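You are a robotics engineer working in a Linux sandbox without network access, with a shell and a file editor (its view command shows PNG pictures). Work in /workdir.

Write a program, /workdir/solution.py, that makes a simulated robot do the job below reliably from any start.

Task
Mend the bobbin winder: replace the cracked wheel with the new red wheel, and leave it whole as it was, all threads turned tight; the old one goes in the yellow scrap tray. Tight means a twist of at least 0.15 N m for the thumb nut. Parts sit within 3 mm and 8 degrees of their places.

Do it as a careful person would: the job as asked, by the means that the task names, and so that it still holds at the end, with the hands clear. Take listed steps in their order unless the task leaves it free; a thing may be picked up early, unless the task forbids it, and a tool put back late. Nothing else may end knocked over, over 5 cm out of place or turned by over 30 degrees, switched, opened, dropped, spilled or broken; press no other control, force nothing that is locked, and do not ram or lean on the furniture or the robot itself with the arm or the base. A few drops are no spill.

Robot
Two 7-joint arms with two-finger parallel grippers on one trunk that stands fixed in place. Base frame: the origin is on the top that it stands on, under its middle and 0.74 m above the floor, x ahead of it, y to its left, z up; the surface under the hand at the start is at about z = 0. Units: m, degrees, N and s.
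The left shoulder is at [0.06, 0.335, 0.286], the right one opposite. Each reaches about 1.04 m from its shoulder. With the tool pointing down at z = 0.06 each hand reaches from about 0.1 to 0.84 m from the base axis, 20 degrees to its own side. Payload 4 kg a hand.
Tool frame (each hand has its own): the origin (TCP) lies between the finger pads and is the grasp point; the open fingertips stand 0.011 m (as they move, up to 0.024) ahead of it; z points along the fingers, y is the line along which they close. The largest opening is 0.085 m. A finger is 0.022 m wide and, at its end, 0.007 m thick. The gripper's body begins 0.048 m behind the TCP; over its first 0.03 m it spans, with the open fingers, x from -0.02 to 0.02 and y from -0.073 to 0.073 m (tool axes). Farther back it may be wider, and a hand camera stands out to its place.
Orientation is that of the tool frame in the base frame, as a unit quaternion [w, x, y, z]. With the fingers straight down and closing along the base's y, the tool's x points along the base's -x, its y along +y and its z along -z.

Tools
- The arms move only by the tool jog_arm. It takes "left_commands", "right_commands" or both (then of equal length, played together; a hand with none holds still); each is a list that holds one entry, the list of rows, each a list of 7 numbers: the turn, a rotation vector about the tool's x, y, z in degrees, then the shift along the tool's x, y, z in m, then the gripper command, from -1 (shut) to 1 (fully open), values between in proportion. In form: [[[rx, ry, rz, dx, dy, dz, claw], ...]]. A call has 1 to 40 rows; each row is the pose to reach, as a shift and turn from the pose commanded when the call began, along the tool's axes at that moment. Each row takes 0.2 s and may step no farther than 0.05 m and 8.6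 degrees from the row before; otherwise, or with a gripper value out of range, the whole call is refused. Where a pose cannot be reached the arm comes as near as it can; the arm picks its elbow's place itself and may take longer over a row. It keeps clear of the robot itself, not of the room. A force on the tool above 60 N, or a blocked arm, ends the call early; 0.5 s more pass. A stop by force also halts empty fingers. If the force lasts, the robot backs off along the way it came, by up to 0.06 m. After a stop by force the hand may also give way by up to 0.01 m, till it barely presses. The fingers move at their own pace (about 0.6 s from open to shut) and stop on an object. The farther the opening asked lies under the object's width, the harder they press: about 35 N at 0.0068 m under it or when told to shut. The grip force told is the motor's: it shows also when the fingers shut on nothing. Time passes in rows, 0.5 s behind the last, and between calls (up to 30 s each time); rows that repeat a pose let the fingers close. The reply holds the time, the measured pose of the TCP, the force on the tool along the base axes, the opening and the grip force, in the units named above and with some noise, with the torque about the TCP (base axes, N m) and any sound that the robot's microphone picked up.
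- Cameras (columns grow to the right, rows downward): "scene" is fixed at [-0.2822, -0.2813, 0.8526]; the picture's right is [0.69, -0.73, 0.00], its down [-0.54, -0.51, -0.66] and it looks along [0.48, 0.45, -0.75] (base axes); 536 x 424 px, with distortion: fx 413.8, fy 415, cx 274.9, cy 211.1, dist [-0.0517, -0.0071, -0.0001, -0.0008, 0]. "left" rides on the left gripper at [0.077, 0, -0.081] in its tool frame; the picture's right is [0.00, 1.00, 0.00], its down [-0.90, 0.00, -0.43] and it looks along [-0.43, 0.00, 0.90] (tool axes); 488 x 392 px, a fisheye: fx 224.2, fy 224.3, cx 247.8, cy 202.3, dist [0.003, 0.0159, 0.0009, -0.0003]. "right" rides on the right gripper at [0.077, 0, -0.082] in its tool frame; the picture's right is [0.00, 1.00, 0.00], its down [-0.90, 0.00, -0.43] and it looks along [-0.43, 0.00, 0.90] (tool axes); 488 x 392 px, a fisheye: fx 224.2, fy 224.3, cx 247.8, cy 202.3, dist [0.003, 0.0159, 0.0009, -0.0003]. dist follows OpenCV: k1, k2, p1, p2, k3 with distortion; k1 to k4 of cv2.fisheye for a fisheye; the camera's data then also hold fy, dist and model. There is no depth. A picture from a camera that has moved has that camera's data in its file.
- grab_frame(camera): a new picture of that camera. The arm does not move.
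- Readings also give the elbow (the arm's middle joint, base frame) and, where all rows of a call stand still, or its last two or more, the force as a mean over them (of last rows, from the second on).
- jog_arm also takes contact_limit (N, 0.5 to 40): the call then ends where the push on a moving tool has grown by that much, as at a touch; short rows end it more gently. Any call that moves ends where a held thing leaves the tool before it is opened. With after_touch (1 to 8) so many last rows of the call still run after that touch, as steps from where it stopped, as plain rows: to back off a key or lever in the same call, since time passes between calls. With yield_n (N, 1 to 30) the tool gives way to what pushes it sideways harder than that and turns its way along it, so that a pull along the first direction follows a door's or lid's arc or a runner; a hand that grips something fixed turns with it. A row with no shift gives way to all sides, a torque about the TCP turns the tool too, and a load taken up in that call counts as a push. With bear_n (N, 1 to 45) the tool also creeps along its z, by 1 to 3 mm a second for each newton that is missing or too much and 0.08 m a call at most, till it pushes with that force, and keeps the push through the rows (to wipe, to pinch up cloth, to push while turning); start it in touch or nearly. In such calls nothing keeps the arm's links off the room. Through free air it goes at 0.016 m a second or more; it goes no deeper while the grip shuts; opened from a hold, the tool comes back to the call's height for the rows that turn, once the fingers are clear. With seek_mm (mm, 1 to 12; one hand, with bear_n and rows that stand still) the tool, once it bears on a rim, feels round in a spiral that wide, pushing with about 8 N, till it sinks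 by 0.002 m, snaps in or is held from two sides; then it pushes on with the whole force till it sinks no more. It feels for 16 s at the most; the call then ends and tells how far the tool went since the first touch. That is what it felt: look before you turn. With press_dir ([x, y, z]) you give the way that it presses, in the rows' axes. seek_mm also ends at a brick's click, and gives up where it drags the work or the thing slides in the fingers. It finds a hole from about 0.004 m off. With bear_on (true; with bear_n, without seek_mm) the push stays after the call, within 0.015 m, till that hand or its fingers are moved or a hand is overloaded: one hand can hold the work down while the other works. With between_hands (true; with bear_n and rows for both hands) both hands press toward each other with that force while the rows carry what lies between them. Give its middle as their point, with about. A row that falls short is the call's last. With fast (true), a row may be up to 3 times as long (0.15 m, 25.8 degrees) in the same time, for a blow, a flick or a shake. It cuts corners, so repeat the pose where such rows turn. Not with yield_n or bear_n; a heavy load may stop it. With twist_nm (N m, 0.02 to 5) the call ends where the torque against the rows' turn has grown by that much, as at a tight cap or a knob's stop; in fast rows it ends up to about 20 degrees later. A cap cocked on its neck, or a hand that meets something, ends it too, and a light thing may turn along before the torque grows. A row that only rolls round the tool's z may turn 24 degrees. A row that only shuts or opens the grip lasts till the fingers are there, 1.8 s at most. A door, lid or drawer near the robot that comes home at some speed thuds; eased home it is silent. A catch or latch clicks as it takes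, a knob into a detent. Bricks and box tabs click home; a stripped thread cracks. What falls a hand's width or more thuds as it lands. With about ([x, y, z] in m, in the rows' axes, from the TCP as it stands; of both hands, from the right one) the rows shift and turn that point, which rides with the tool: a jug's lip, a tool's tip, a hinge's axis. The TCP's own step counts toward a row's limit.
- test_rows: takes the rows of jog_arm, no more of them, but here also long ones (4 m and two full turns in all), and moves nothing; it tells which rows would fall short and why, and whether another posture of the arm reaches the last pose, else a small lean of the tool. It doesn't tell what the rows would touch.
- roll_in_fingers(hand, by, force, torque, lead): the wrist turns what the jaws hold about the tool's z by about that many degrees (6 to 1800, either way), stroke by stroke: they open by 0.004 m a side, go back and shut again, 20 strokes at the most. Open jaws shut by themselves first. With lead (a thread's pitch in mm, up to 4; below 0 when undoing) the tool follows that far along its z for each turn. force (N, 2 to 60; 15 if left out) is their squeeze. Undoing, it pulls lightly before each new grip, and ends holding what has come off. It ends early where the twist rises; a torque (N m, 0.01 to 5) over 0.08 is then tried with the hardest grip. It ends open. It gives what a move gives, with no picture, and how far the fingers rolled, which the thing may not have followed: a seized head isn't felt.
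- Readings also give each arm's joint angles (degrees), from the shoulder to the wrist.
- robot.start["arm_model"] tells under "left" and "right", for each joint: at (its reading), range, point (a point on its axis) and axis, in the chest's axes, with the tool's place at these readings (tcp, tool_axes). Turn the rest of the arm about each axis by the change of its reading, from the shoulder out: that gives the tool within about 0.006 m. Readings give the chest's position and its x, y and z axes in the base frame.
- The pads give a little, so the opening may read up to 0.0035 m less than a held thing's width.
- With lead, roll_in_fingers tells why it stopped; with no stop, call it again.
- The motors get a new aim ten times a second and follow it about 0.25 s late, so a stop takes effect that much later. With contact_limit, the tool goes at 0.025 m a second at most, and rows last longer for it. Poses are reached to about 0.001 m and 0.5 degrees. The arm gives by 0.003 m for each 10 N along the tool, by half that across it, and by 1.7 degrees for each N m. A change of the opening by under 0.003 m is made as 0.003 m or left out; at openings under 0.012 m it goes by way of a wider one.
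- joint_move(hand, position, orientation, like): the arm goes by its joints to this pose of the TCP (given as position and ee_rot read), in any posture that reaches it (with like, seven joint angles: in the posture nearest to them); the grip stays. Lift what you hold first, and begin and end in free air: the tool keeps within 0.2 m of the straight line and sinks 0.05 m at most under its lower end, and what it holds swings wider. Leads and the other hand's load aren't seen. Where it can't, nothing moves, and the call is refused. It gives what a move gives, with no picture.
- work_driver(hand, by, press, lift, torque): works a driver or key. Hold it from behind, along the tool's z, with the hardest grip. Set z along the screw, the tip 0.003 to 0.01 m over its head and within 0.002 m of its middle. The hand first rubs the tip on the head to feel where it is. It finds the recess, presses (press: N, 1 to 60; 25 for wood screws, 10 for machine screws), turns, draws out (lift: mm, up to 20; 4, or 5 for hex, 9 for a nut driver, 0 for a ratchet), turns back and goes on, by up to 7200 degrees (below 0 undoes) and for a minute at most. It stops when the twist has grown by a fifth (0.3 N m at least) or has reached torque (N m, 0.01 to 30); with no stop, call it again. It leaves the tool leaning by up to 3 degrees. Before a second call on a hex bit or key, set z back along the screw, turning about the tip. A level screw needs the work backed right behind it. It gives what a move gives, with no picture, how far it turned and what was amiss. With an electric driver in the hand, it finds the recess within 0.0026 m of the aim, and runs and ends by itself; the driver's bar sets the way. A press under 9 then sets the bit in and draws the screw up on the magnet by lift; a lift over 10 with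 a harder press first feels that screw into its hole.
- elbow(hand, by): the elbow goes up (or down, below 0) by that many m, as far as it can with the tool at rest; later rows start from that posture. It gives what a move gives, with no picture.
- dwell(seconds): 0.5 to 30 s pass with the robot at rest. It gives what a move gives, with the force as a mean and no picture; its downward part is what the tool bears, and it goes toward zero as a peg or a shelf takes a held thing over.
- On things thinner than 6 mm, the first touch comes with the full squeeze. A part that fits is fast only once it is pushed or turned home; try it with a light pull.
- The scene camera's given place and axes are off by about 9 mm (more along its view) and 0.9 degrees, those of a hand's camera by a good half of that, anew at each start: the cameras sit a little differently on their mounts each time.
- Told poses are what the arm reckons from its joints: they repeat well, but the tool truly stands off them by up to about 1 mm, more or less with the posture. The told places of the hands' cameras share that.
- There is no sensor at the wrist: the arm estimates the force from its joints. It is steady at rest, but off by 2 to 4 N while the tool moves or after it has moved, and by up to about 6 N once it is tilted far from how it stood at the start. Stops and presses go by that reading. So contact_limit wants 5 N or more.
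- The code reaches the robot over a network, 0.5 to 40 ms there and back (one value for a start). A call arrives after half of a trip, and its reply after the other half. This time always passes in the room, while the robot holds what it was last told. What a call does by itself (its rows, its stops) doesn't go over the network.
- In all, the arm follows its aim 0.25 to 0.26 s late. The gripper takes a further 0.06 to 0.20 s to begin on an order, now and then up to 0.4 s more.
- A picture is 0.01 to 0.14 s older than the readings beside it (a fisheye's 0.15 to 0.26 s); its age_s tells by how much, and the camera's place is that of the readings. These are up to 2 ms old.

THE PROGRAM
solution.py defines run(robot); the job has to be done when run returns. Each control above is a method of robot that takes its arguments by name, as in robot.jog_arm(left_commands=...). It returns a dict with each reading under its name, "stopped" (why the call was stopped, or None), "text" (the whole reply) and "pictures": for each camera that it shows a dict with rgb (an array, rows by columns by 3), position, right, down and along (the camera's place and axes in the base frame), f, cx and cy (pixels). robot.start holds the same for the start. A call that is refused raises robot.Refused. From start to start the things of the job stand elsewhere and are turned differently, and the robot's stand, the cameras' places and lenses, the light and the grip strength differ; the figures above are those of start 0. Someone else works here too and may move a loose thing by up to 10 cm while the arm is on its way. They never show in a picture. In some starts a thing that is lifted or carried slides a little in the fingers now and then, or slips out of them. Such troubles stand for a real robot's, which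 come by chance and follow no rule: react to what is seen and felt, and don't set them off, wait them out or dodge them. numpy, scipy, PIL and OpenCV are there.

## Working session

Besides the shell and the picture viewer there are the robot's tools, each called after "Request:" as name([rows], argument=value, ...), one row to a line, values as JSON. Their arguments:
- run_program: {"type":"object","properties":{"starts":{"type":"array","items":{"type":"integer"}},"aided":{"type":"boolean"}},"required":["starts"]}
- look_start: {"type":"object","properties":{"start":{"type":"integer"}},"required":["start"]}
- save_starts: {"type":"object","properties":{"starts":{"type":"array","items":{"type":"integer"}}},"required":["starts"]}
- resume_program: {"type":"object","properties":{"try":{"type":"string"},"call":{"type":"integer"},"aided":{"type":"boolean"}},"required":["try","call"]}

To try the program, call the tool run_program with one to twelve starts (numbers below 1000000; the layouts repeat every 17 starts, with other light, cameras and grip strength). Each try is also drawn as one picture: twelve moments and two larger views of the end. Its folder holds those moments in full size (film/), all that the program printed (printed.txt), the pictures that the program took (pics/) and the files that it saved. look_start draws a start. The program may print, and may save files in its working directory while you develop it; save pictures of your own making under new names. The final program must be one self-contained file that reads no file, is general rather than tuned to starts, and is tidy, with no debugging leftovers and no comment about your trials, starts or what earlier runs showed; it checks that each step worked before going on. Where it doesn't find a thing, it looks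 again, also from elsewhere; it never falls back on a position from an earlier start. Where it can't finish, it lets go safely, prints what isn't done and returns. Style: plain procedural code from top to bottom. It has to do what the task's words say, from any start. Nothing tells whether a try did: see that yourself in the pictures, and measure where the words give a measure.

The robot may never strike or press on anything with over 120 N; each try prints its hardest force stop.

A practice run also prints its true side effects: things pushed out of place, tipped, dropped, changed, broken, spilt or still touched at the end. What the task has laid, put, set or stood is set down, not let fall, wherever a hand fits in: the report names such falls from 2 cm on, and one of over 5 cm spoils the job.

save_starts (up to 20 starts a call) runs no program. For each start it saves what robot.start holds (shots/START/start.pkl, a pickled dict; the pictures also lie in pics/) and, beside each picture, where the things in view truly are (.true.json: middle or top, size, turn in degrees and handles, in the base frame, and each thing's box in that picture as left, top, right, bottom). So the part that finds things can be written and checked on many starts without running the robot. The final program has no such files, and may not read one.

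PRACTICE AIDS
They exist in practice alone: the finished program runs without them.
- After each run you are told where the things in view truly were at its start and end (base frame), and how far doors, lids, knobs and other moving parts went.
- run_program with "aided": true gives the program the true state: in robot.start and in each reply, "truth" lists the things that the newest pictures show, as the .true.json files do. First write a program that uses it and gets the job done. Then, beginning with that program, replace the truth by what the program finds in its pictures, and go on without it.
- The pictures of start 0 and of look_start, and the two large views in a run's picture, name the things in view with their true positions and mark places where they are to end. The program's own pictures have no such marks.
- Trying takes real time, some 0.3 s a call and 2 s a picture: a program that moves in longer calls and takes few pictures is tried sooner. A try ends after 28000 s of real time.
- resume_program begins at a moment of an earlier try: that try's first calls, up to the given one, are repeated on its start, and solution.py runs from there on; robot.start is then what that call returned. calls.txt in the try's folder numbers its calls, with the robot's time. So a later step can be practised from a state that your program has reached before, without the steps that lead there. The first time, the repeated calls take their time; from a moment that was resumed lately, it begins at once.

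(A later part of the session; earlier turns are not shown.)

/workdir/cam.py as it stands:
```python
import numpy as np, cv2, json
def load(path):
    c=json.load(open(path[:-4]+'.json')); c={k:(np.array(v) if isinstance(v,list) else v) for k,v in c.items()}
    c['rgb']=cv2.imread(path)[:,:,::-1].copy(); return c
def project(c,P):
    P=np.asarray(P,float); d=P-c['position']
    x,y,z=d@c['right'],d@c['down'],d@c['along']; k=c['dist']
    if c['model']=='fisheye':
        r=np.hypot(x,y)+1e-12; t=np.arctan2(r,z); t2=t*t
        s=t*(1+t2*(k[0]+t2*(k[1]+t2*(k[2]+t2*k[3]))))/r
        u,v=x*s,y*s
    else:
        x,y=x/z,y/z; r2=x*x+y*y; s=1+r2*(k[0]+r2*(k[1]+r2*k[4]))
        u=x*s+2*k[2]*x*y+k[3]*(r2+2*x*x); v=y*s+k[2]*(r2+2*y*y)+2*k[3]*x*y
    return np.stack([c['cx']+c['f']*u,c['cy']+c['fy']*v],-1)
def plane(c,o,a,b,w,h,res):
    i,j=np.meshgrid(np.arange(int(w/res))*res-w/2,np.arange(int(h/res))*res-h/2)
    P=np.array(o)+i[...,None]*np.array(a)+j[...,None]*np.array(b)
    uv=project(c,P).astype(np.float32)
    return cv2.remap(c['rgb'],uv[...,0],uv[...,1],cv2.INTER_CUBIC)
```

Request:
run_program(starts=[3013,3014,3015,3016,3017,3018,3019,3020,3021,3022,3023,3024], aided=false)

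```text
start 3013: the program ran to its end; ended at 822 s after 372 calls; force stops 0; side effects: none; picture: runs/041_start3013/film.png
truly, at the start (base frame, m): drive wheel middle [0.21, -0.231, 0.034], turned -45.0 degrees; winding spindle middle [0.261, -0.282, 0.035], turned -45.0 degrees; red wheel middle [0.302, -0.199, 0.006], turned -90.0 degrees; winder cover middle [0.23, -0.252, 0.039], turned -45.0 degrees; crank wheel middle [0.21, -0.231, 0.06], turned -45.0 degrees; orange bobbin middle [0.261, -0.282, 0.05], turned -45.0 degrees; thumb nut middle [0.167, -0.188, 0.05], turned -45.0 degrees; thumb nut middle [0.294, -0.315, 0.05], turned -45.0 degrees; cracked wheel middle [0.242, -0.263, 0.02], turned -45.0 degrees; winder scrap top [0.205, -0.373, 0.004], turned -129.0 degrees; leaflet middle [0.456, -0.109, 0.133], turned -46.0 degrees; yellow scrap tray middle [0.205, -0.373, 0.013], turned -129.0 degrees
truly, at the end (base frame, m): drive wheel middle [0.21, -0.231, 0.034], turned -44.0 degrees; red wheel middle [0.242, -0.263, 0.02], turned -31.0 degrees; winder cover middle [0.231, -0.252, 0.038], turned -45.0 degrees; crank wheel middle [0.21, -0.231, 0.06], turned -45.0 degrees; orange bobbin middle [0.261, -0.283, 0.05], turned -45.0 degrees; thumb nut middle [0.167, -0.188, 0.05], turned 7.0 degrees; thumb nut middle [0.294, -0.315, 0.05], turned 78.0 degrees; cracked wheel middle [0.198, -0.365, 0.01], turned -45.0 degrees; winder scrap top [0.205, -0.373, 0.004], turned -129.0 degrees; leaflet middle [0.456, -0.109, 0.133], turned -46.0 degrees
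The winder is mended and the cracked wheel is in the tray.

start 3014: the program ran to its end; ended at 831 s after 380 calls; force stops 0; side effects: none; picture: runs/041_start3014/film.png
truly, at the start (base frame, m): drive wheel middle [0.21, -0.231, 0.034], turned -45.0 degrees; winding spindle middle [0.261, -0.282, 0.035], turned -45.0 degrees; red wheel middle [0.061, -0.168, 0.006], turned 33.0 degrees; winder cover middle [0.23, -0.252, 0.039], turned -45.0 degrees; crank wheel middle [0.21, -0.231, 0.06], turned -45.0 degrees; orange bobbin middle [0.261, -0.282, 0.05], turned -45.0 degrees; thumb nut middle [0.167, -0.188, 0.05], turned -45.0 degrees; thumb nut middle [0.294, -0.315, 0.05], turned -45.0 degrees; cracked wheel middle [0.242, -0.263, 0.02], turned -45.0 degrees; winder scrap top [0.386, -0.348, 0.004], turned 81.0 degrees; leaflet middle [0.414, -0.051, 0.133], turned -41.0 degrees; yellow scrap tray middle [0.386, -0.348, 0.013], turned 81.0 degrees
truly, at the end (base frame, m): drive wheel middle [0.21, -0.231, 0.034], turned -45.0 degrees; winding spindle middle [0.261, -0.282, 0.035], turned -45.0 degrees; red wheel middle [0.242, -0.263, 0.02], turned 124.0 degrees; winder cover middle [0.231, -0.251, 0.038], turned -45.0 degrees; crank wheel middle [0.21, -0.231, 0.06], turned -45.0 degrees; orange bobbin middle [0.261, -0.282, 0.05], turned -45.0 degrees; thumb nut middle [0.167, -0.188, 0.05], turned 10.0 degrees; thumb nut middle [0.294, -0.315, 0.05], turned 19.0 degrees; cracked wheel middle [0.386, -0.345, 0.01], turned -45.0 degrees; winder scrap top [0.386, -0.348, 0.004], turned 81.0 degrees; leaflet middle [0.414, -0.051, 0.133], turned -41.0 degrees
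The winder is mended and the cracked wheel is in the tray.

start 3015: the program ran to its end; ended at 896 s after 435 calls; force stops 0; side effects: none; picture: runs/041_start3015/film.png
truly, at the start (base frame, m): drive wheel middle [0.21, -0.231, 0.034], turned -45.0 degrees; red wheel middle [0.263, -0.176, 0.006], turned -139.0 degrees; winder cover middle [0.23, -0.252, 0.039], turned -45.0 degrees; crank wheel middle [0.21, -0.231, 0.06], turned -45.0 degrees; orange bobbin middle [0.261, -0.282, 0.05], turned -45.0 degrees; thumb nut middle [0.167, -0.188, 0.05], turned -45.0 degrees; thumb nut middle [0.294, -0.315, 0.05], turned -45.0 degrees; cracked wheel middle [0.242, -0.263, 0.02], turned -45.0 degrees; winder scrap top [0.421, -0.499, 0.004], turned -45.0 degrees; leaflet middle [0.352, -0.044, 0.133], turned -48.0 degrees; yellow scrap tray middle [0.421, -0.499, 0.013], turned -45.0 degrees
truly, at the end (base frame, m): drive wheel middle [0.21, -0.231, 0.034], turned -45.0 degrees; winding spindle middle [0.261, -0.282, 0.035], turned -45.0 degrees; red wheel middle [0.242, -0.263, 0.02], turned -80.0 degrees; winder cover middle [0.231, -0.252, 0.038], turned -45.0 degrees; crank wheel middle [0.21, -0.232, 0.06], turned -45.0 degrees; orange bobbin middle [0.26, -0.282, 0.05], turned 33.0 degrees; thumb nut middle [0.167, -0.188, 0.05], turned 13.0 degrees; thumb nut middle [0.294, -0.315, 0.05], turned 19.0 degrees; cracked wheel middle [0.418, -0.497, 0.01], turned -90.0 degrees; winder scrap top [0.421, -0.499, 0.004], turned -45.0 degrees; leaflet middle [0.352, -0.044, 0.133], turned -48.0 degrees; yellow scrap tray middle [0.421, -0.499, 0.013], turned -45.0 degrees
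Setback: the bobbin was not between the fingers.
The winder is mended and the cracked wheel is in the tray.

start 3016: the program ran to its end; ended at 843 s after 409 calls; force stops 0; side effects: none; picture: runs/041_start3016/film.png
truly, at the start (base frame, m): drive wheel middle [0.21, -0.231, 0.034], turned -45.0 degrees; red wheel middle [0.089, -0.113, 0.006], turned -41.0 degrees; winder cover middle [0.23, -0.252, 0.039], turned -45.0 degrees; crank wheel middle [0.21, -0.231, 0.06], turned -45.0 degrees; orange bobbin middle [0.261, -0.282, 0.05], turned -45.0 degrees; thumb nut middle [0.167, -0.188, 0.05], turned -45.0 degrees; thumb nut middle [0.294, -0.315, 0.05], turned -45.0 degrees; cracked wheel middle [0.242, -0.263, 0.02], turned -45.0 degrees; winder scrap top [0.421, -0.499, 0.004], turned -45.0 degrees; leaflet middle [0.365, 0.015, 0.133], turned -62.0 degrees; yellow scrap tray middle [0.421, -0.499, 0.013], turned -45.0 degrees
truly, at the end (base frame, m): drive wheel middle [0.21, -0.231, 0.034], turned -45.0 degrees; winding spindle middle [0.261, -0.282, 0.035], turned -45.0 degrees; red wheel middle [0.242, -0.263, 0.02], turned 5.0 degrees; winder cover middle [0.23, -0.252, 0.038], turned -45.0 degrees; crank wheel middle [0.209, -0.232, 0.06], turned -45.0 degrees; orange bobbin middle [0.261, -0.283, 0.05], turned -45.0 degrees; thumb nut middle [0.167, -0.188, 0.05], turned 15.0 degrees; thumb nut middle [0.294, -0.315, 0.05], turned 97.0 degrees; cracked wheel middle [0.42, -0.497, 0.01], turned 16.0 degrees; winder scrap top [0.421, -0.499, 0.004], turned -45.0 degrees; leaflet middle [0.365, 0.015, 0.133], turned -62.0 degrees; yellow scrap tray middle [0.421, -0.499, 0.013], turned -45.0 degrees
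Setback: the crank slipped out of the fingers.
The winder is mended and the cracked wheel is in the tray.

start 3017: the program ran to its end; ended at 898 s after 409 calls; force stops 0; side effects: none; picture: runs/041_start3017/film.png
truly, at the start (base frame, m): drive wheel middle [0.21, -0.231, 0.034], turned -45.0 degrees; red wheel middle [0.146, -0.084, 0.006], turned -178.0 degrees; winder cover middle [0.231, -0.252, 0.039], turned -45.0 degrees; crank wheel middle [0.21, -0.231, 0.06], turned -45.0 degrees; orange bobbin middle [0.261, -0.282, 0.05], turned -45.0 degrees; thumb nut middle [0.167, -0.188, 0.05], turned -45.0 degrees; thumb nut middle [0.294, -0.315, 0.05], turned -45.0 degrees; cracked wheel middle [0.242, -0.263, 0.02], turned -45.0 degrees; winder scrap top [0.421, -0.499, 0.004], turned -45.0 degrees; leaflet middle [0.447, -0.081, 0.133], turned -36.0 degrees; yellow scrap tray middle [0.421, -0.499, 0.013], turned -45.0 degrees
truly, at the end (base frame, m): drive wheel middle [0.21, -0.231, 0.034], turned -45.0 degrees; winding spindle middle [0.261, -0.282, 0.035], turned -46.0 degrees; red wheel middle [0.242, -0.263, 0.02], turned -120.0 degrees; winder cover middle [0.23, -0.252, 0.038], turned -45.0 degrees; crank wheel middle [0.21, -0.232, 0.06], turned -45.0 degrees; orange bobbin middle [0.261, -0.282, 0.05], turned -45.0 degrees; thumb nut middle [0.167, -0.188, 0.05], turned 13.0 degrees; thumb nut middle [0.294, -0.315, 0.05], turned 19.0 degrees; cracked wheel middle [0.419, -0.495, 0.01], turned -75.0 degrees; winder scrap top [0.421, -0.499, 0.004], turned -45.0 degrees; leaflet middle [0.447, -0.081, 0.133], turned -36.0 degrees; yellow scrap tray middle [0.421, -0.499, 0.013], turned -45.0 degrees
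The winder is mended and the cracked wheel is in the tray.

start 3018: the program ran to its end; ended at 908 s after 413 calls; force stops 0; side effects: none; picture: runs/041_start3018/film.png
truly, at the start (base frame, m): drive wheel middle [0.21, -0.231, 0.034], turned -45.0 degrees; red wheel middle [0.246, -0.123, 0.006], turned -38.0 degrees; winder cover middle [0.231, -0.252, 0.039], turned -45.0 degrees; crank wheel middle [0.21, -0.231, 0.06], turned -45.0 degrees; orange bobbin middle [0.261, -0.282, 0.05], turned -45.0 degrees; thumb nut middle [0.167, -0.188, 0.05], turned -45.0 degrees; thumb nut middle [0.294, -0.315, 0.05], turned -45.0 degrees; cracked wheel middle [0.242, -0.263, 0.02], turned -45.0 degrees; winder scrap top [0.421, -0.499, 0.004], turned -45.0 degrees; leaflet middle [0.526, -0.128, 0.133], turned -38.0 degrees; yellow scrap tray middle [0.421, -0.499, 0.013], turned -45.0 degrees
truly, at the end (base frame, m): drive wheel middle [0.21, -0.231, 0.034], turned -42.0 degrees; winding spindle middle [0.26, -0.282, 0.035], turned -51.0 degrees; red wheel middle [0.242, -0.263, 0.02], turned 42.0 degrees; winder cover middle [0.23, -0.251, 0.038], turned -45.0 degrees; crank wheel middle [0.21, -0.231, 0.06], turned -45.0 degrees; orange bobbin middle [0.261, -0.282, 0.05], turned -31.0 degrees; thumb nut middle [0.167, -0.188, 0.05], turned 90.0 degrees; thumb nut middle [0.294, -0.315, 0.05], turned 20.0 degrees; cracked wheel middle [0.418, -0.497, 0.01], turned -30.0 degrees; winder scrap top [0.421, -0.499, 0.004], turned -45.0 degrees; leaflet middle [0.526, -0.128, 0.133], turned -38.0 degrees; yellow scrap tray middle [0.421, -0.499, 0.013], turned -45.0 degrees
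Setback: the red wheel was not between the fingers.
The winder is mended and the cracked wheel is in the tray.

start 3019: the program ran to its end; ended at 805 s after 385 calls; force stops 0; side effects: none; picture: runs/041_start3019/film.png
truly, at the start (base frame, m): drive wheel middle [0.185, 0.088, 0.034], turned -90.0 degrees; red wheel middle [0.029, 0.205, 0.006], turned -111.0 degrees; winder cover middle [0.185, 0.059, 0.039], turned -90.0 degrees; crank wheel middle [0.185, 0.088, 0.06], turned -90.0 degrees; orange bobbin middle [0.185, 0.016, 0.05], turned -90.0 degrees; thumb nut middle [0.185, 0.149, 0.05], turned -90.0 degrees; thumb nut middle [0.185, -0.031, 0.05], turned -90.0 degrees; cracked wheel middle [0.185, 0.043, 0.02], turned -90.0 degrees; winder scrap top [0.233, -0.113, 0.004], turned 50.0 degrees; leaflet middle [0.477, -0.052, 0.133], turned -97.0 degrees; yellow scrap tray middle [0.233, -0.113, 0.013], turned 50.0 degrees
truly, at the end (base frame, m): drive wheel middle [0.185, 0.088, 0.034], turned -90.0 degrees; red wheel middle [0.185, 0.043, 0.02], turned -156.0 degrees; winder cover middle [0.185, 0.058, 0.038], turned -90.0 degrees; crank wheel middle [0.185, 0.088, 0.06], turned -89.0 degrees; orange bobbin middle [0.185, 0.017, 0.05], turned -90.0 degrees; thumb nut middle [0.185, 0.149, 0.05], turned 5.0 degrees; thumb nut middle [0.185, -0.031, 0.05], turned -28.0 degrees; cracked wheel middle [0.235, -0.111, 0.01], turned 180.0 degrees; winder scrap top [0.233, -0.113, 0.004], turned 50.0 degrees; leaflet middle [0.477, -0.052, 0.133], turned -97.0 degrees; yellow scrap tray middle [0.233, -0.113, 0.013], turned 50.0 degrees
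The winder is mended and the cracked wheel is in the tray.

start 3020: the program ran to its end; ended at 893 s after 430 calls; force stops 0; side effects: none; picture: runs/041_start3020/film.png
truly, at the start (base frame, m): drive wheel middle [0.21, -0.231, 0.034], turned -45.0 degrees; red wheel middle [0.172, -0.412, 0.006], turned 58.0 degrees; winder cover middle [0.231, -0.252, 0.039], turned -45.0 degrees; crank wheel middle [0.21, -0.231, 0.06], turned -45.0 degrees; orange bobbin middle [0.261, -0.282, 0.05], turned -45.0 degrees; thumb nut middle [0.167, -0.188, 0.05], turned -45.0 degrees; thumb nut middle [0.294, -0.315, 0.05], turned -45.0 degrees; cracked wheel middle [0.242, -0.263, 0.02], turned -45.0 degrees; winder scrap top [0.421, -0.499, 0.004], turned -45.0 degrees; yellow scrap tray middle [0.421, -0.499, 0.013], turned -45.0 degrees; leaflet middle [0.328, -0.098, 0.133], turned -36.0 degrees
truly, at the end (base frame, m): drive wheel middle [0.21, -0.231, 0.034], turned -45.0 degrees; winding spindle middle [0.261, -0.282, 0.035], turned -50.0 degrees; red wheel middle [0.242, -0.263, 0.02], turned 119.0 degrees; winder cover middle [0.231, -0.252, 0.038], turned -45.0 degrees; crank wheel middle [0.21, -0.232, 0.06], turned -45.0 degrees; orange bobbin middle [0.261, -0.282, 0.05], turned -45.0 degrees; thumb nut middle [0.167, -0.188, 0.05], turned 145.0 degrees; thumb nut middle [0.294, -0.315, 0.05], turned 7.0 degrees; cracked wheel middle [0.417, -0.494, 0.01], turned -120.0 degrees; winder scrap top [0.421, -0.499, 0.004], turned -45.0 degrees; leaflet middle [0.328, -0.098, 0.133], turned -36.0 degrees; yellow scrap tray middle [0.421, -0.499, 0.013], turned -45.0 degrees
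The winder is mended and the cracked wheel is in the tray.

start 3021: the program ran to its end; ended at 891 s after 413 calls; force stops 0; side effects: none; picture: runs/041_start3021/film.png
truly, at the start (base frame, m): drive wheel middle [0.21, -0.231, 0.034], turned -45.0 degrees; red wheel middle [0.047, -0.17, 0.006], turned 28.0 degrees; winder cover middle [0.23, -0.252, 0.039], turned -45.0 degrees; crank wheel middle [0.21, -0.231, 0.06], turned -45.0 degrees; orange bobbin middle [0.261, -0.282, 0.05], turned -45.0 degrees; thumb nut middle [0.167, -0.188, 0.05], turned -45.0 degrees; thumb nut middle [0.294, -0.315, 0.05], turned -45.0 degrees; cracked wheel middle [0.242, -0.263, 0.02], turned -45.0 degrees; winder scrap top [0.421, -0.499, 0.004], turned -45.0 degrees; leaflet middle [0.386, -0.111, 0.133], turned -38.0 degrees; yellow scrap tray middle [0.421, -0.499, 0.013], turned -45.0 degrees
truly, at the end (base frame, m): drive wheel middle [0.21, -0.231, 0.034], turned -44.0 degrees; winding spindle middle [0.261, -0.282, 0.035], turned -45.0 degrees; red wheel middle [0.242, -0.263, 0.02], turned 13.0 degrees; winder cover middle [0.23, -0.251, 0.038], turned -45.0 degrees; crank wheel middle [0.21, -0.231, 0.06], turned -45.0 degrees; orange bobbin middle [0.261, -0.282, 0.05], turned -30.0 degrees; thumb nut middle [0.167, -0.188, 0.05], turned 28.0 degrees; thumb nut middle [0.294, -0.315, 0.05], turned 17.0 degrees; cracked wheel middle [0.419, -0.495, 0.01], turned -90.0 degrees; winder scrap top [0.421, -0.499, 0.004], turned -45.0 degrees; leaflet middle [0.386, -0.111, 0.133], turned -38.0 degrees; yellow scrap tray middle [0.421, -0.499, 0.013], turned -45.0 degrees
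The winder is mended and the cracked wheel is in the tray.

start 3022: the program ran to its end; ended at 937 s after 433 calls; force stops 0; side effects: none; picture: runs/041_start3022/film.png
truly, at the start (base frame, m): drive wheel middle [0.21, -0.231, 0.034], turned -45.0 degrees; red wheel middle [0.157, -0.094, 0.006], turned 34.0 degrees; winder cover middle [0.23, -0.252, 0.039], turned -45.0 degrees; crank wheel middle [0.21, -0.231, 0.06], turned -45.0 degrees; orange bobbin middle [0.261, -0.282, 0.05], turned -45.0 degrees; thumb nut middle [0.167, -0.188, 0.05], turned -45.0 degrees; thumb nut middle [0.294, -0.315, 0.05], turned -45.0 degrees; cracked wheel middle [0.242, -0.263, 0.02], turned -45.0 degrees; winder scrap top [0.421, -0.499, 0.004], turned -45.0 degrees; leaflet middle [0.493, -0.141, 0.133], turned -60.0 degrees; yellow scrap tray middle [0.421, -0.499, 0.013], turned -45.0 degrees
truly, at the end (base frame, m): drive wheel middle [0.21, -0.231, 0.034], turned -44.0 degrees; winding spindle middle [0.261, -0.282, 0.035], turned -49.0 degrees; red wheel middle [0.242, -0.263, 0.02], turned 109.0 degrees; winder cover middle [0.23, -0.252, 0.038], turned -45.0 degrees; crank wheel middle [0.21, -0.231, 0.06], turned -46.0 degrees; orange bobbin middle [0.26, -0.282, 0.05], turned -45.0 degrees; thumb nut middle [0.167, -0.188, 0.05], turned -17.0 degrees; thumb nut middle [0.294, -0.315, 0.05], turned 19.0 degrees; cracked wheel middle [0.416, -0.498, 0.01], turned 22.0 degrees; winder scrap top [0.421, -0.499, 0.004], turned -45.0 degrees; leaflet middle [0.493, -0.141, 0.133], turned -60.0 degrees; yellow scrap tray middle [0.421, -0.499, 0.013], turned -45.0 degrees
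Setback: the first nut slipped out of the fingers.
The winder is mended and the cracked wheel is in the tray.

start 3023: the program ran to its end; ended at 846 s after 384 calls; force stops 0; side effects: none; picture: runs/041_start3023/film.png
truly, at the start (base frame, m): drive wheel middle [0.185, 0.188, 0.034], turned -90.0 degrees; red wheel middle [0.049, 0.192, 0.006], turned 152.0 degrees; winder cover middle [0.185, 0.159, 0.039], turned -90.0 degrees; crank wheel middle [0.185, 0.188, 0.06], turned -90.0 degrees; orange bobbin middle [0.185, 0.116, 0.05], turned -90.0 degrees; thumb nut middle [0.185, 0.249, 0.05], turned -90.0 degrees; thumb nut middle [0.185, 0.069, 0.05], turned -90.0 degrees; cracked wheel middle [0.185, 0.143, 0.02], turned -90.0 degrees; winder scrap top [0.145, -0.15, 0.004], turned -90.0 degrees; leaflet middle [0.494, 0.206, 0.133], turned -86.0 degrees; yellow scrap tray middle [0.145, -0.15, 0.013], turned -90.0 degrees
truly, at the end (base frame, m): drive wheel middle [0.185, 0.188, 0.034], turned -89.0 degrees; red wheel middle [0.185, 0.143, 0.02], turned 107.0 degrees; winder cover middle [0.185, 0.159, 0.038], turned -90.0 degrees; crank wheel middle [0.185, 0.189, 0.06], turned -90.0 degrees; orange bobbin middle [0.185, 0.117, 0.05], turned -75.0 degrees; thumb nut middle [0.185, 0.249, 0.05], turned -41.0 degrees; thumb nut middle [0.185, 0.069, 0.05], turned -6.0 degrees; cracked wheel middle [0.149, -0.141, 0.01], turned -135.0 degrees; winder scrap top [0.145, -0.15, 0.004], turned -90.0 degrees; leaflet middle [0.494, 0.206, 0.133], turned -86.0 degrees
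The winder is mended and the cracked wheel is in the tray.

start 3024: the program ran to its end; ended at 882 s after 421 calls; force stops 0; side effects: none; picture: runs/041_start3024/film.png
truly, at the start (base frame, m): drive wheel middle [0.21, -0.231, 0.034], turned -45.0 degrees; red wheel middle [0.08, -0.096, 0.006], turned -12.0 degrees; winder cover middle [0.23, -0.252, 0.039], turned -45.0 degrees; crank wheel middle [0.21, -0.231, 0.06], turned -45.0 degrees; orange bobbin middle [0.261, -0.282, 0.05], turned -45.0 degrees; thumb nut middle [0.167, -0.188, 0.05], turned -45.0 degrees; thumb nut middle [0.294, -0.315, 0.05], turned -45.0 degrees; cracked wheel middle [0.242, -0.263, 0.02], turned -45.0 degrees; winder scrap top [0.284, -0.416, 0.004], turned -63.0 degrees; leaflet middle [0.451, -0.039, 0.133], turned -34.0 degrees; yellow scrap tray middle [0.284, -0.416, 0.013], turned -63.0 degrees
truly, at the end (base frame, m): drive wheel middle [0.21, -0.231, 0.034], turned -45.0 degrees; red wheel middle [0.242, -0.263, 0.02], turned 34.0 degrees; winder cover middle [0.231, -0.252, 0.038], turned -45.0 degrees; crank wheel middle [0.209, -0.232, 0.06], turned -45.0 degrees; orange bobbin middle [0.261, -0.282, 0.05], turned -45.0 degrees; thumb nut middle [0.167, -0.188, 0.05], turned 14.0 degrees; thumb nut middle [0.294, -0.315, 0.05], turned 24.0 degrees; cracked wheel middle [0.287, -0.417, 0.01], turned -106.0 degrees; winder scrap top [0.284, -0.416, 0.004], turned -63.0 degrees; leaflet middle [0.451, -0.039, 0.133], turned -34.0 degrees; yellow scrap tray middle [0.284, -0.416, 0.013], turned -63.0 degrees
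Setback: the crank slipped out of the fingers.
The winder is mended and the cracked wheel is in the tray.
```

```bash
cd /workdir; for s in $(seq 3013 3024); do echo -n "$s: "; grep -a roll_in runs/041_start$s/calls.txt | sed 's/.*torque[^0-9]*\([0-9.]*\).*/\1/' | tr '\n' ' '; echo; done; grep -a roll_in runs/041_start3013/calls.txt | cut -c1-330; ls runs/041_start3015/pics | grep png | tr '\n' ' '; echo; ls runs/041_start3018/pics | grep png | tr '\n' ' '
```

```text
3013: 274 575.7 s roll_in_fingers 276 590.5 s roll_in_fingers 278 603.5 s roll_in_fingers 329 748.1 s roll_in_fingers 331 762.5 s roll_in_fingers 333 775.6 s roll_in_fingers 
3014: 273 580.1 s roll_in_fingers 275 594.7 s roll_in_fingers 277 607.4 s roll_in_fingers 336 759.3 s roll_in_fingers 338 768.0 s roll_in_fingers 340 782.5 s roll_in_fingers 
3015: 296 599.2 s roll_in_fingers 298 607.9 s roll_in_fingers 300 622.5 s roll_in_fingers 351 749.1 s roll_in_fingers 361 789.8 s roll_in_fingers 363 798.6 s roll_in_fingers 365 813.6 s roll_in_fingers 
3016: 289 580.5 s roll_in_fingers 291 593.3 s roll_in_fingers 293 606.0 s roll_in_fingers 346 749.0 s roll_in_fingers 348 762.0 s roll_in_fingers 350 774.5 s roll_in_fingers 
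3017: 305 636.6 s roll_in_fingers 307 645.3 s roll_in_fingers 309 660.0 s roll_in_fingers 364 817.1 s roll_in_fingers 366 833.4 s roll_in_fingers 368 846.9 s roll_in_fingers 
3018: 313 661.4 s roll_in_fingers 315 676.6 s roll_in_fingers 317 689.8 s roll_in_fingers 368 818.8 s roll_in_fingers 372 836.4 s roll_in_fingers 374 850.7 s roll_in_fingers 376 863.6 s roll_in_fingers 
3019: 277 552.5 s roll_in_fingers 279 565.4 s roll_in_fingers 281 578.3 s roll_in_fingers 344 735.3 s roll_in_fingers 346 748.4 s roll_in_fingers 348 760.7 s roll_in_fingers 
3020: 322 635.5 s roll_in_fingers 324 648.6 s roll_in_fingers 326 661.6 s roll_in_fingers 377 783.4 s roll_in_fingers 381 798.7 s roll_in_fingers 385 816.5 s roll_in_fingers 387 829.9 s roll_in_fingers 389 842.8 s roll_in_fingers 
3021: 282 579.9 s roll_in_fingers 288 604.4 s roll_in_fingers 290 617.6 s roll_in_fingers 292 630.6 s roll_in_fingers 357 782.6 s roll_in_fingers 361 795.3 s roll_in_fingers 367 819.1 s roll_in_fingers 369 827.2 s roll_in_fingers 371 840.6 s roll_in_fingers 
3022: 329 675.9 s roll_in_fingers 331 689.5 s roll_in_fingers 333 702.5 s roll_in_fingers 387 855.2 s roll_in_fingers 389 871.7 s roll_in_fingers 391 885.4 s roll_in_fingers 
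3023: 275 566.1 s roll_in_fingers 279 585.6 s roll_in_fingers 281 599.9 s roll_in_fingers 283 612.8 s roll_in_fingers 331 728.0 s roll_in_fingers 341 768.7 s roll_in_fingers 343 785.1 s roll_in_fingers 345 798.9 s roll_in_fingers 
3024: 306 587.1 s roll_in_fingers 310 599.6 s roll_in_fingers 314 611.7 s roll_in_fingers 318 629.2 s roll_in_fingers 320 643.2 s roll_in_fingers 322 657.3 s roll_in_fingers 380 811.2 s roll_in_fingers 382 825.2 s roll_in_fingers 384 838.4 s roll_in_fingers 
274 575.7 s roll_in_fingers
276 590.5 s roll_in_fingers
278 603.5 s roll_in_fingers
329 748.1 s roll_in_fingers
331 762.5 s roll_in_fingers
333 775.6 s roll_in_fingers
000_left.png 000_right.png 000_scene.png 008_left.png 013_left.png 019_left.png 024_left.png 027_left.png 032_left.png 036_left.png 231_right.png 239_right.png 244_right.png 250_left.png 258_left.png 264_left.png 268_left.png 276_left.png 282_left.png 286_left.png 296_left.png 354_left.png 365_left.png 424_left.png 432_left.png 437_left.png 442_left.png 450_left.png 454_left.png 458_left.png 472_left.png 481_left.png 486_left.png 
000_left.png 000_right.png 000_scene.png 008_left.png 013_left.png 019_left.png 024_left.png 027_left.png 032_left.png 036_left.png 223_right.png 231_right.png 236_right.png 241_left.png 249_left.png 253_left.png 256_left.png 266_left.png 275_left.png 284_left.png 288_left.png 296_left.png 303_left.png 306_left.png 316_left.png 370_left.png 380_left.png 432_left.png 440_left.png 445_left.png 449_left.png 458_left.png 463_left.png 
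```

View /workdir/runs/041_start3022/film.png

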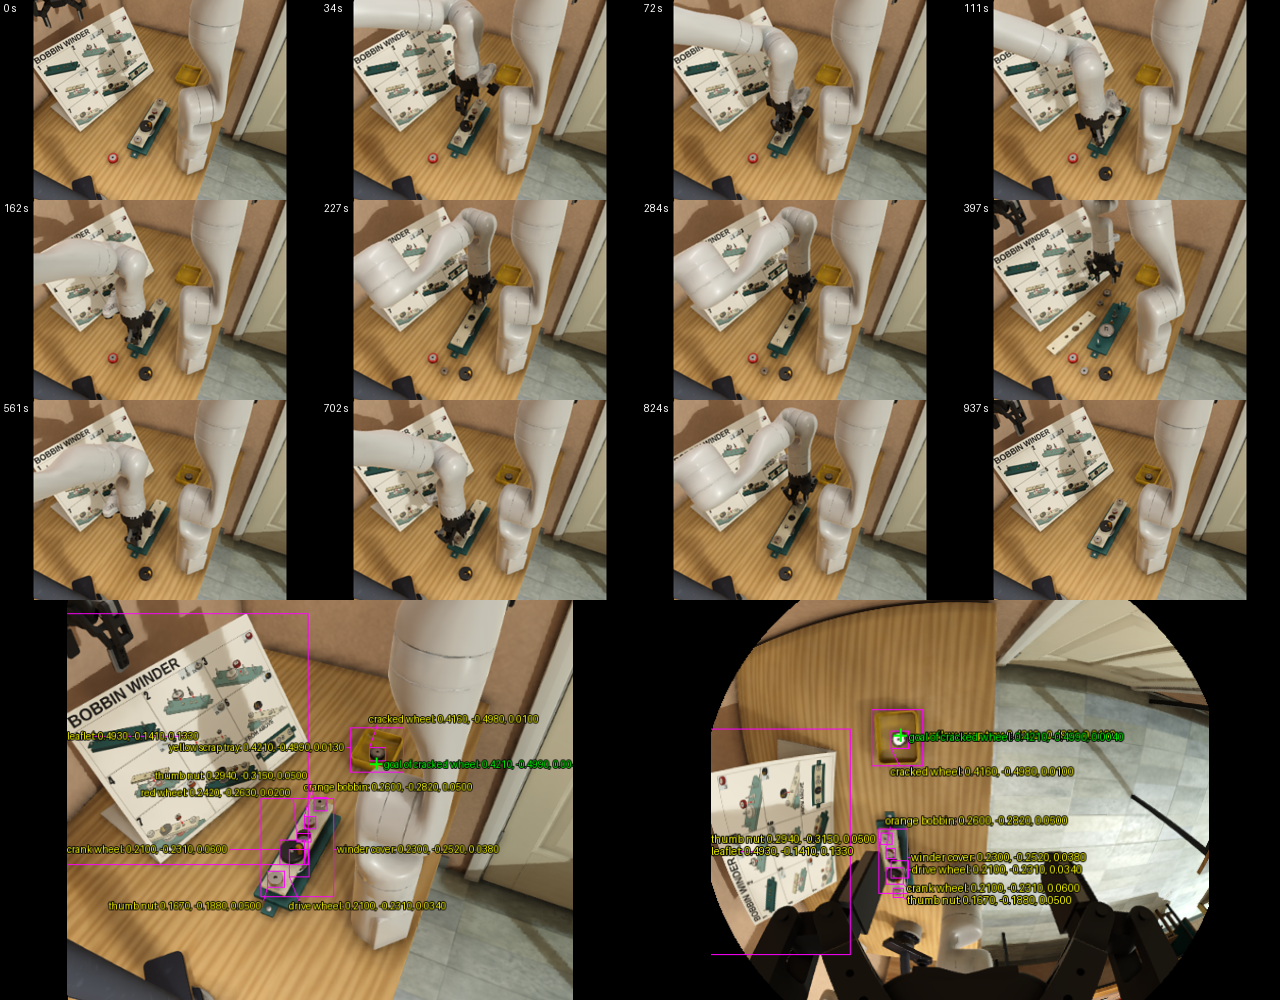

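```bash
cd /workdir && python3 - <<'E'
import numpy as np, cv2
from cam import load, plane
def top(run,n,o):
    c=load(f'runs/041_start{run}/pics/{n}_left.png'); im=plane(c,[*o,0.012],[0,-1,0],[-1,0,0],0.36,0.36,0.0012)[:,:,::-1].copy()
    cv2.putText(im,f'{run} #{n}',(4,16),0,0.5,(255,255,255),2); return im
r1=np.hstack([top(3015,n,(0.2,-0.25)) for n in (442,450,454,458)])
r2=np.hstack([top(3018,n,(0.246,-0.123)) for n in (241,249,253,256)])
cv2.imwrite('v/missed_041.png',np.vstack([r1,r2]))
E
```

```text
(no output)
```

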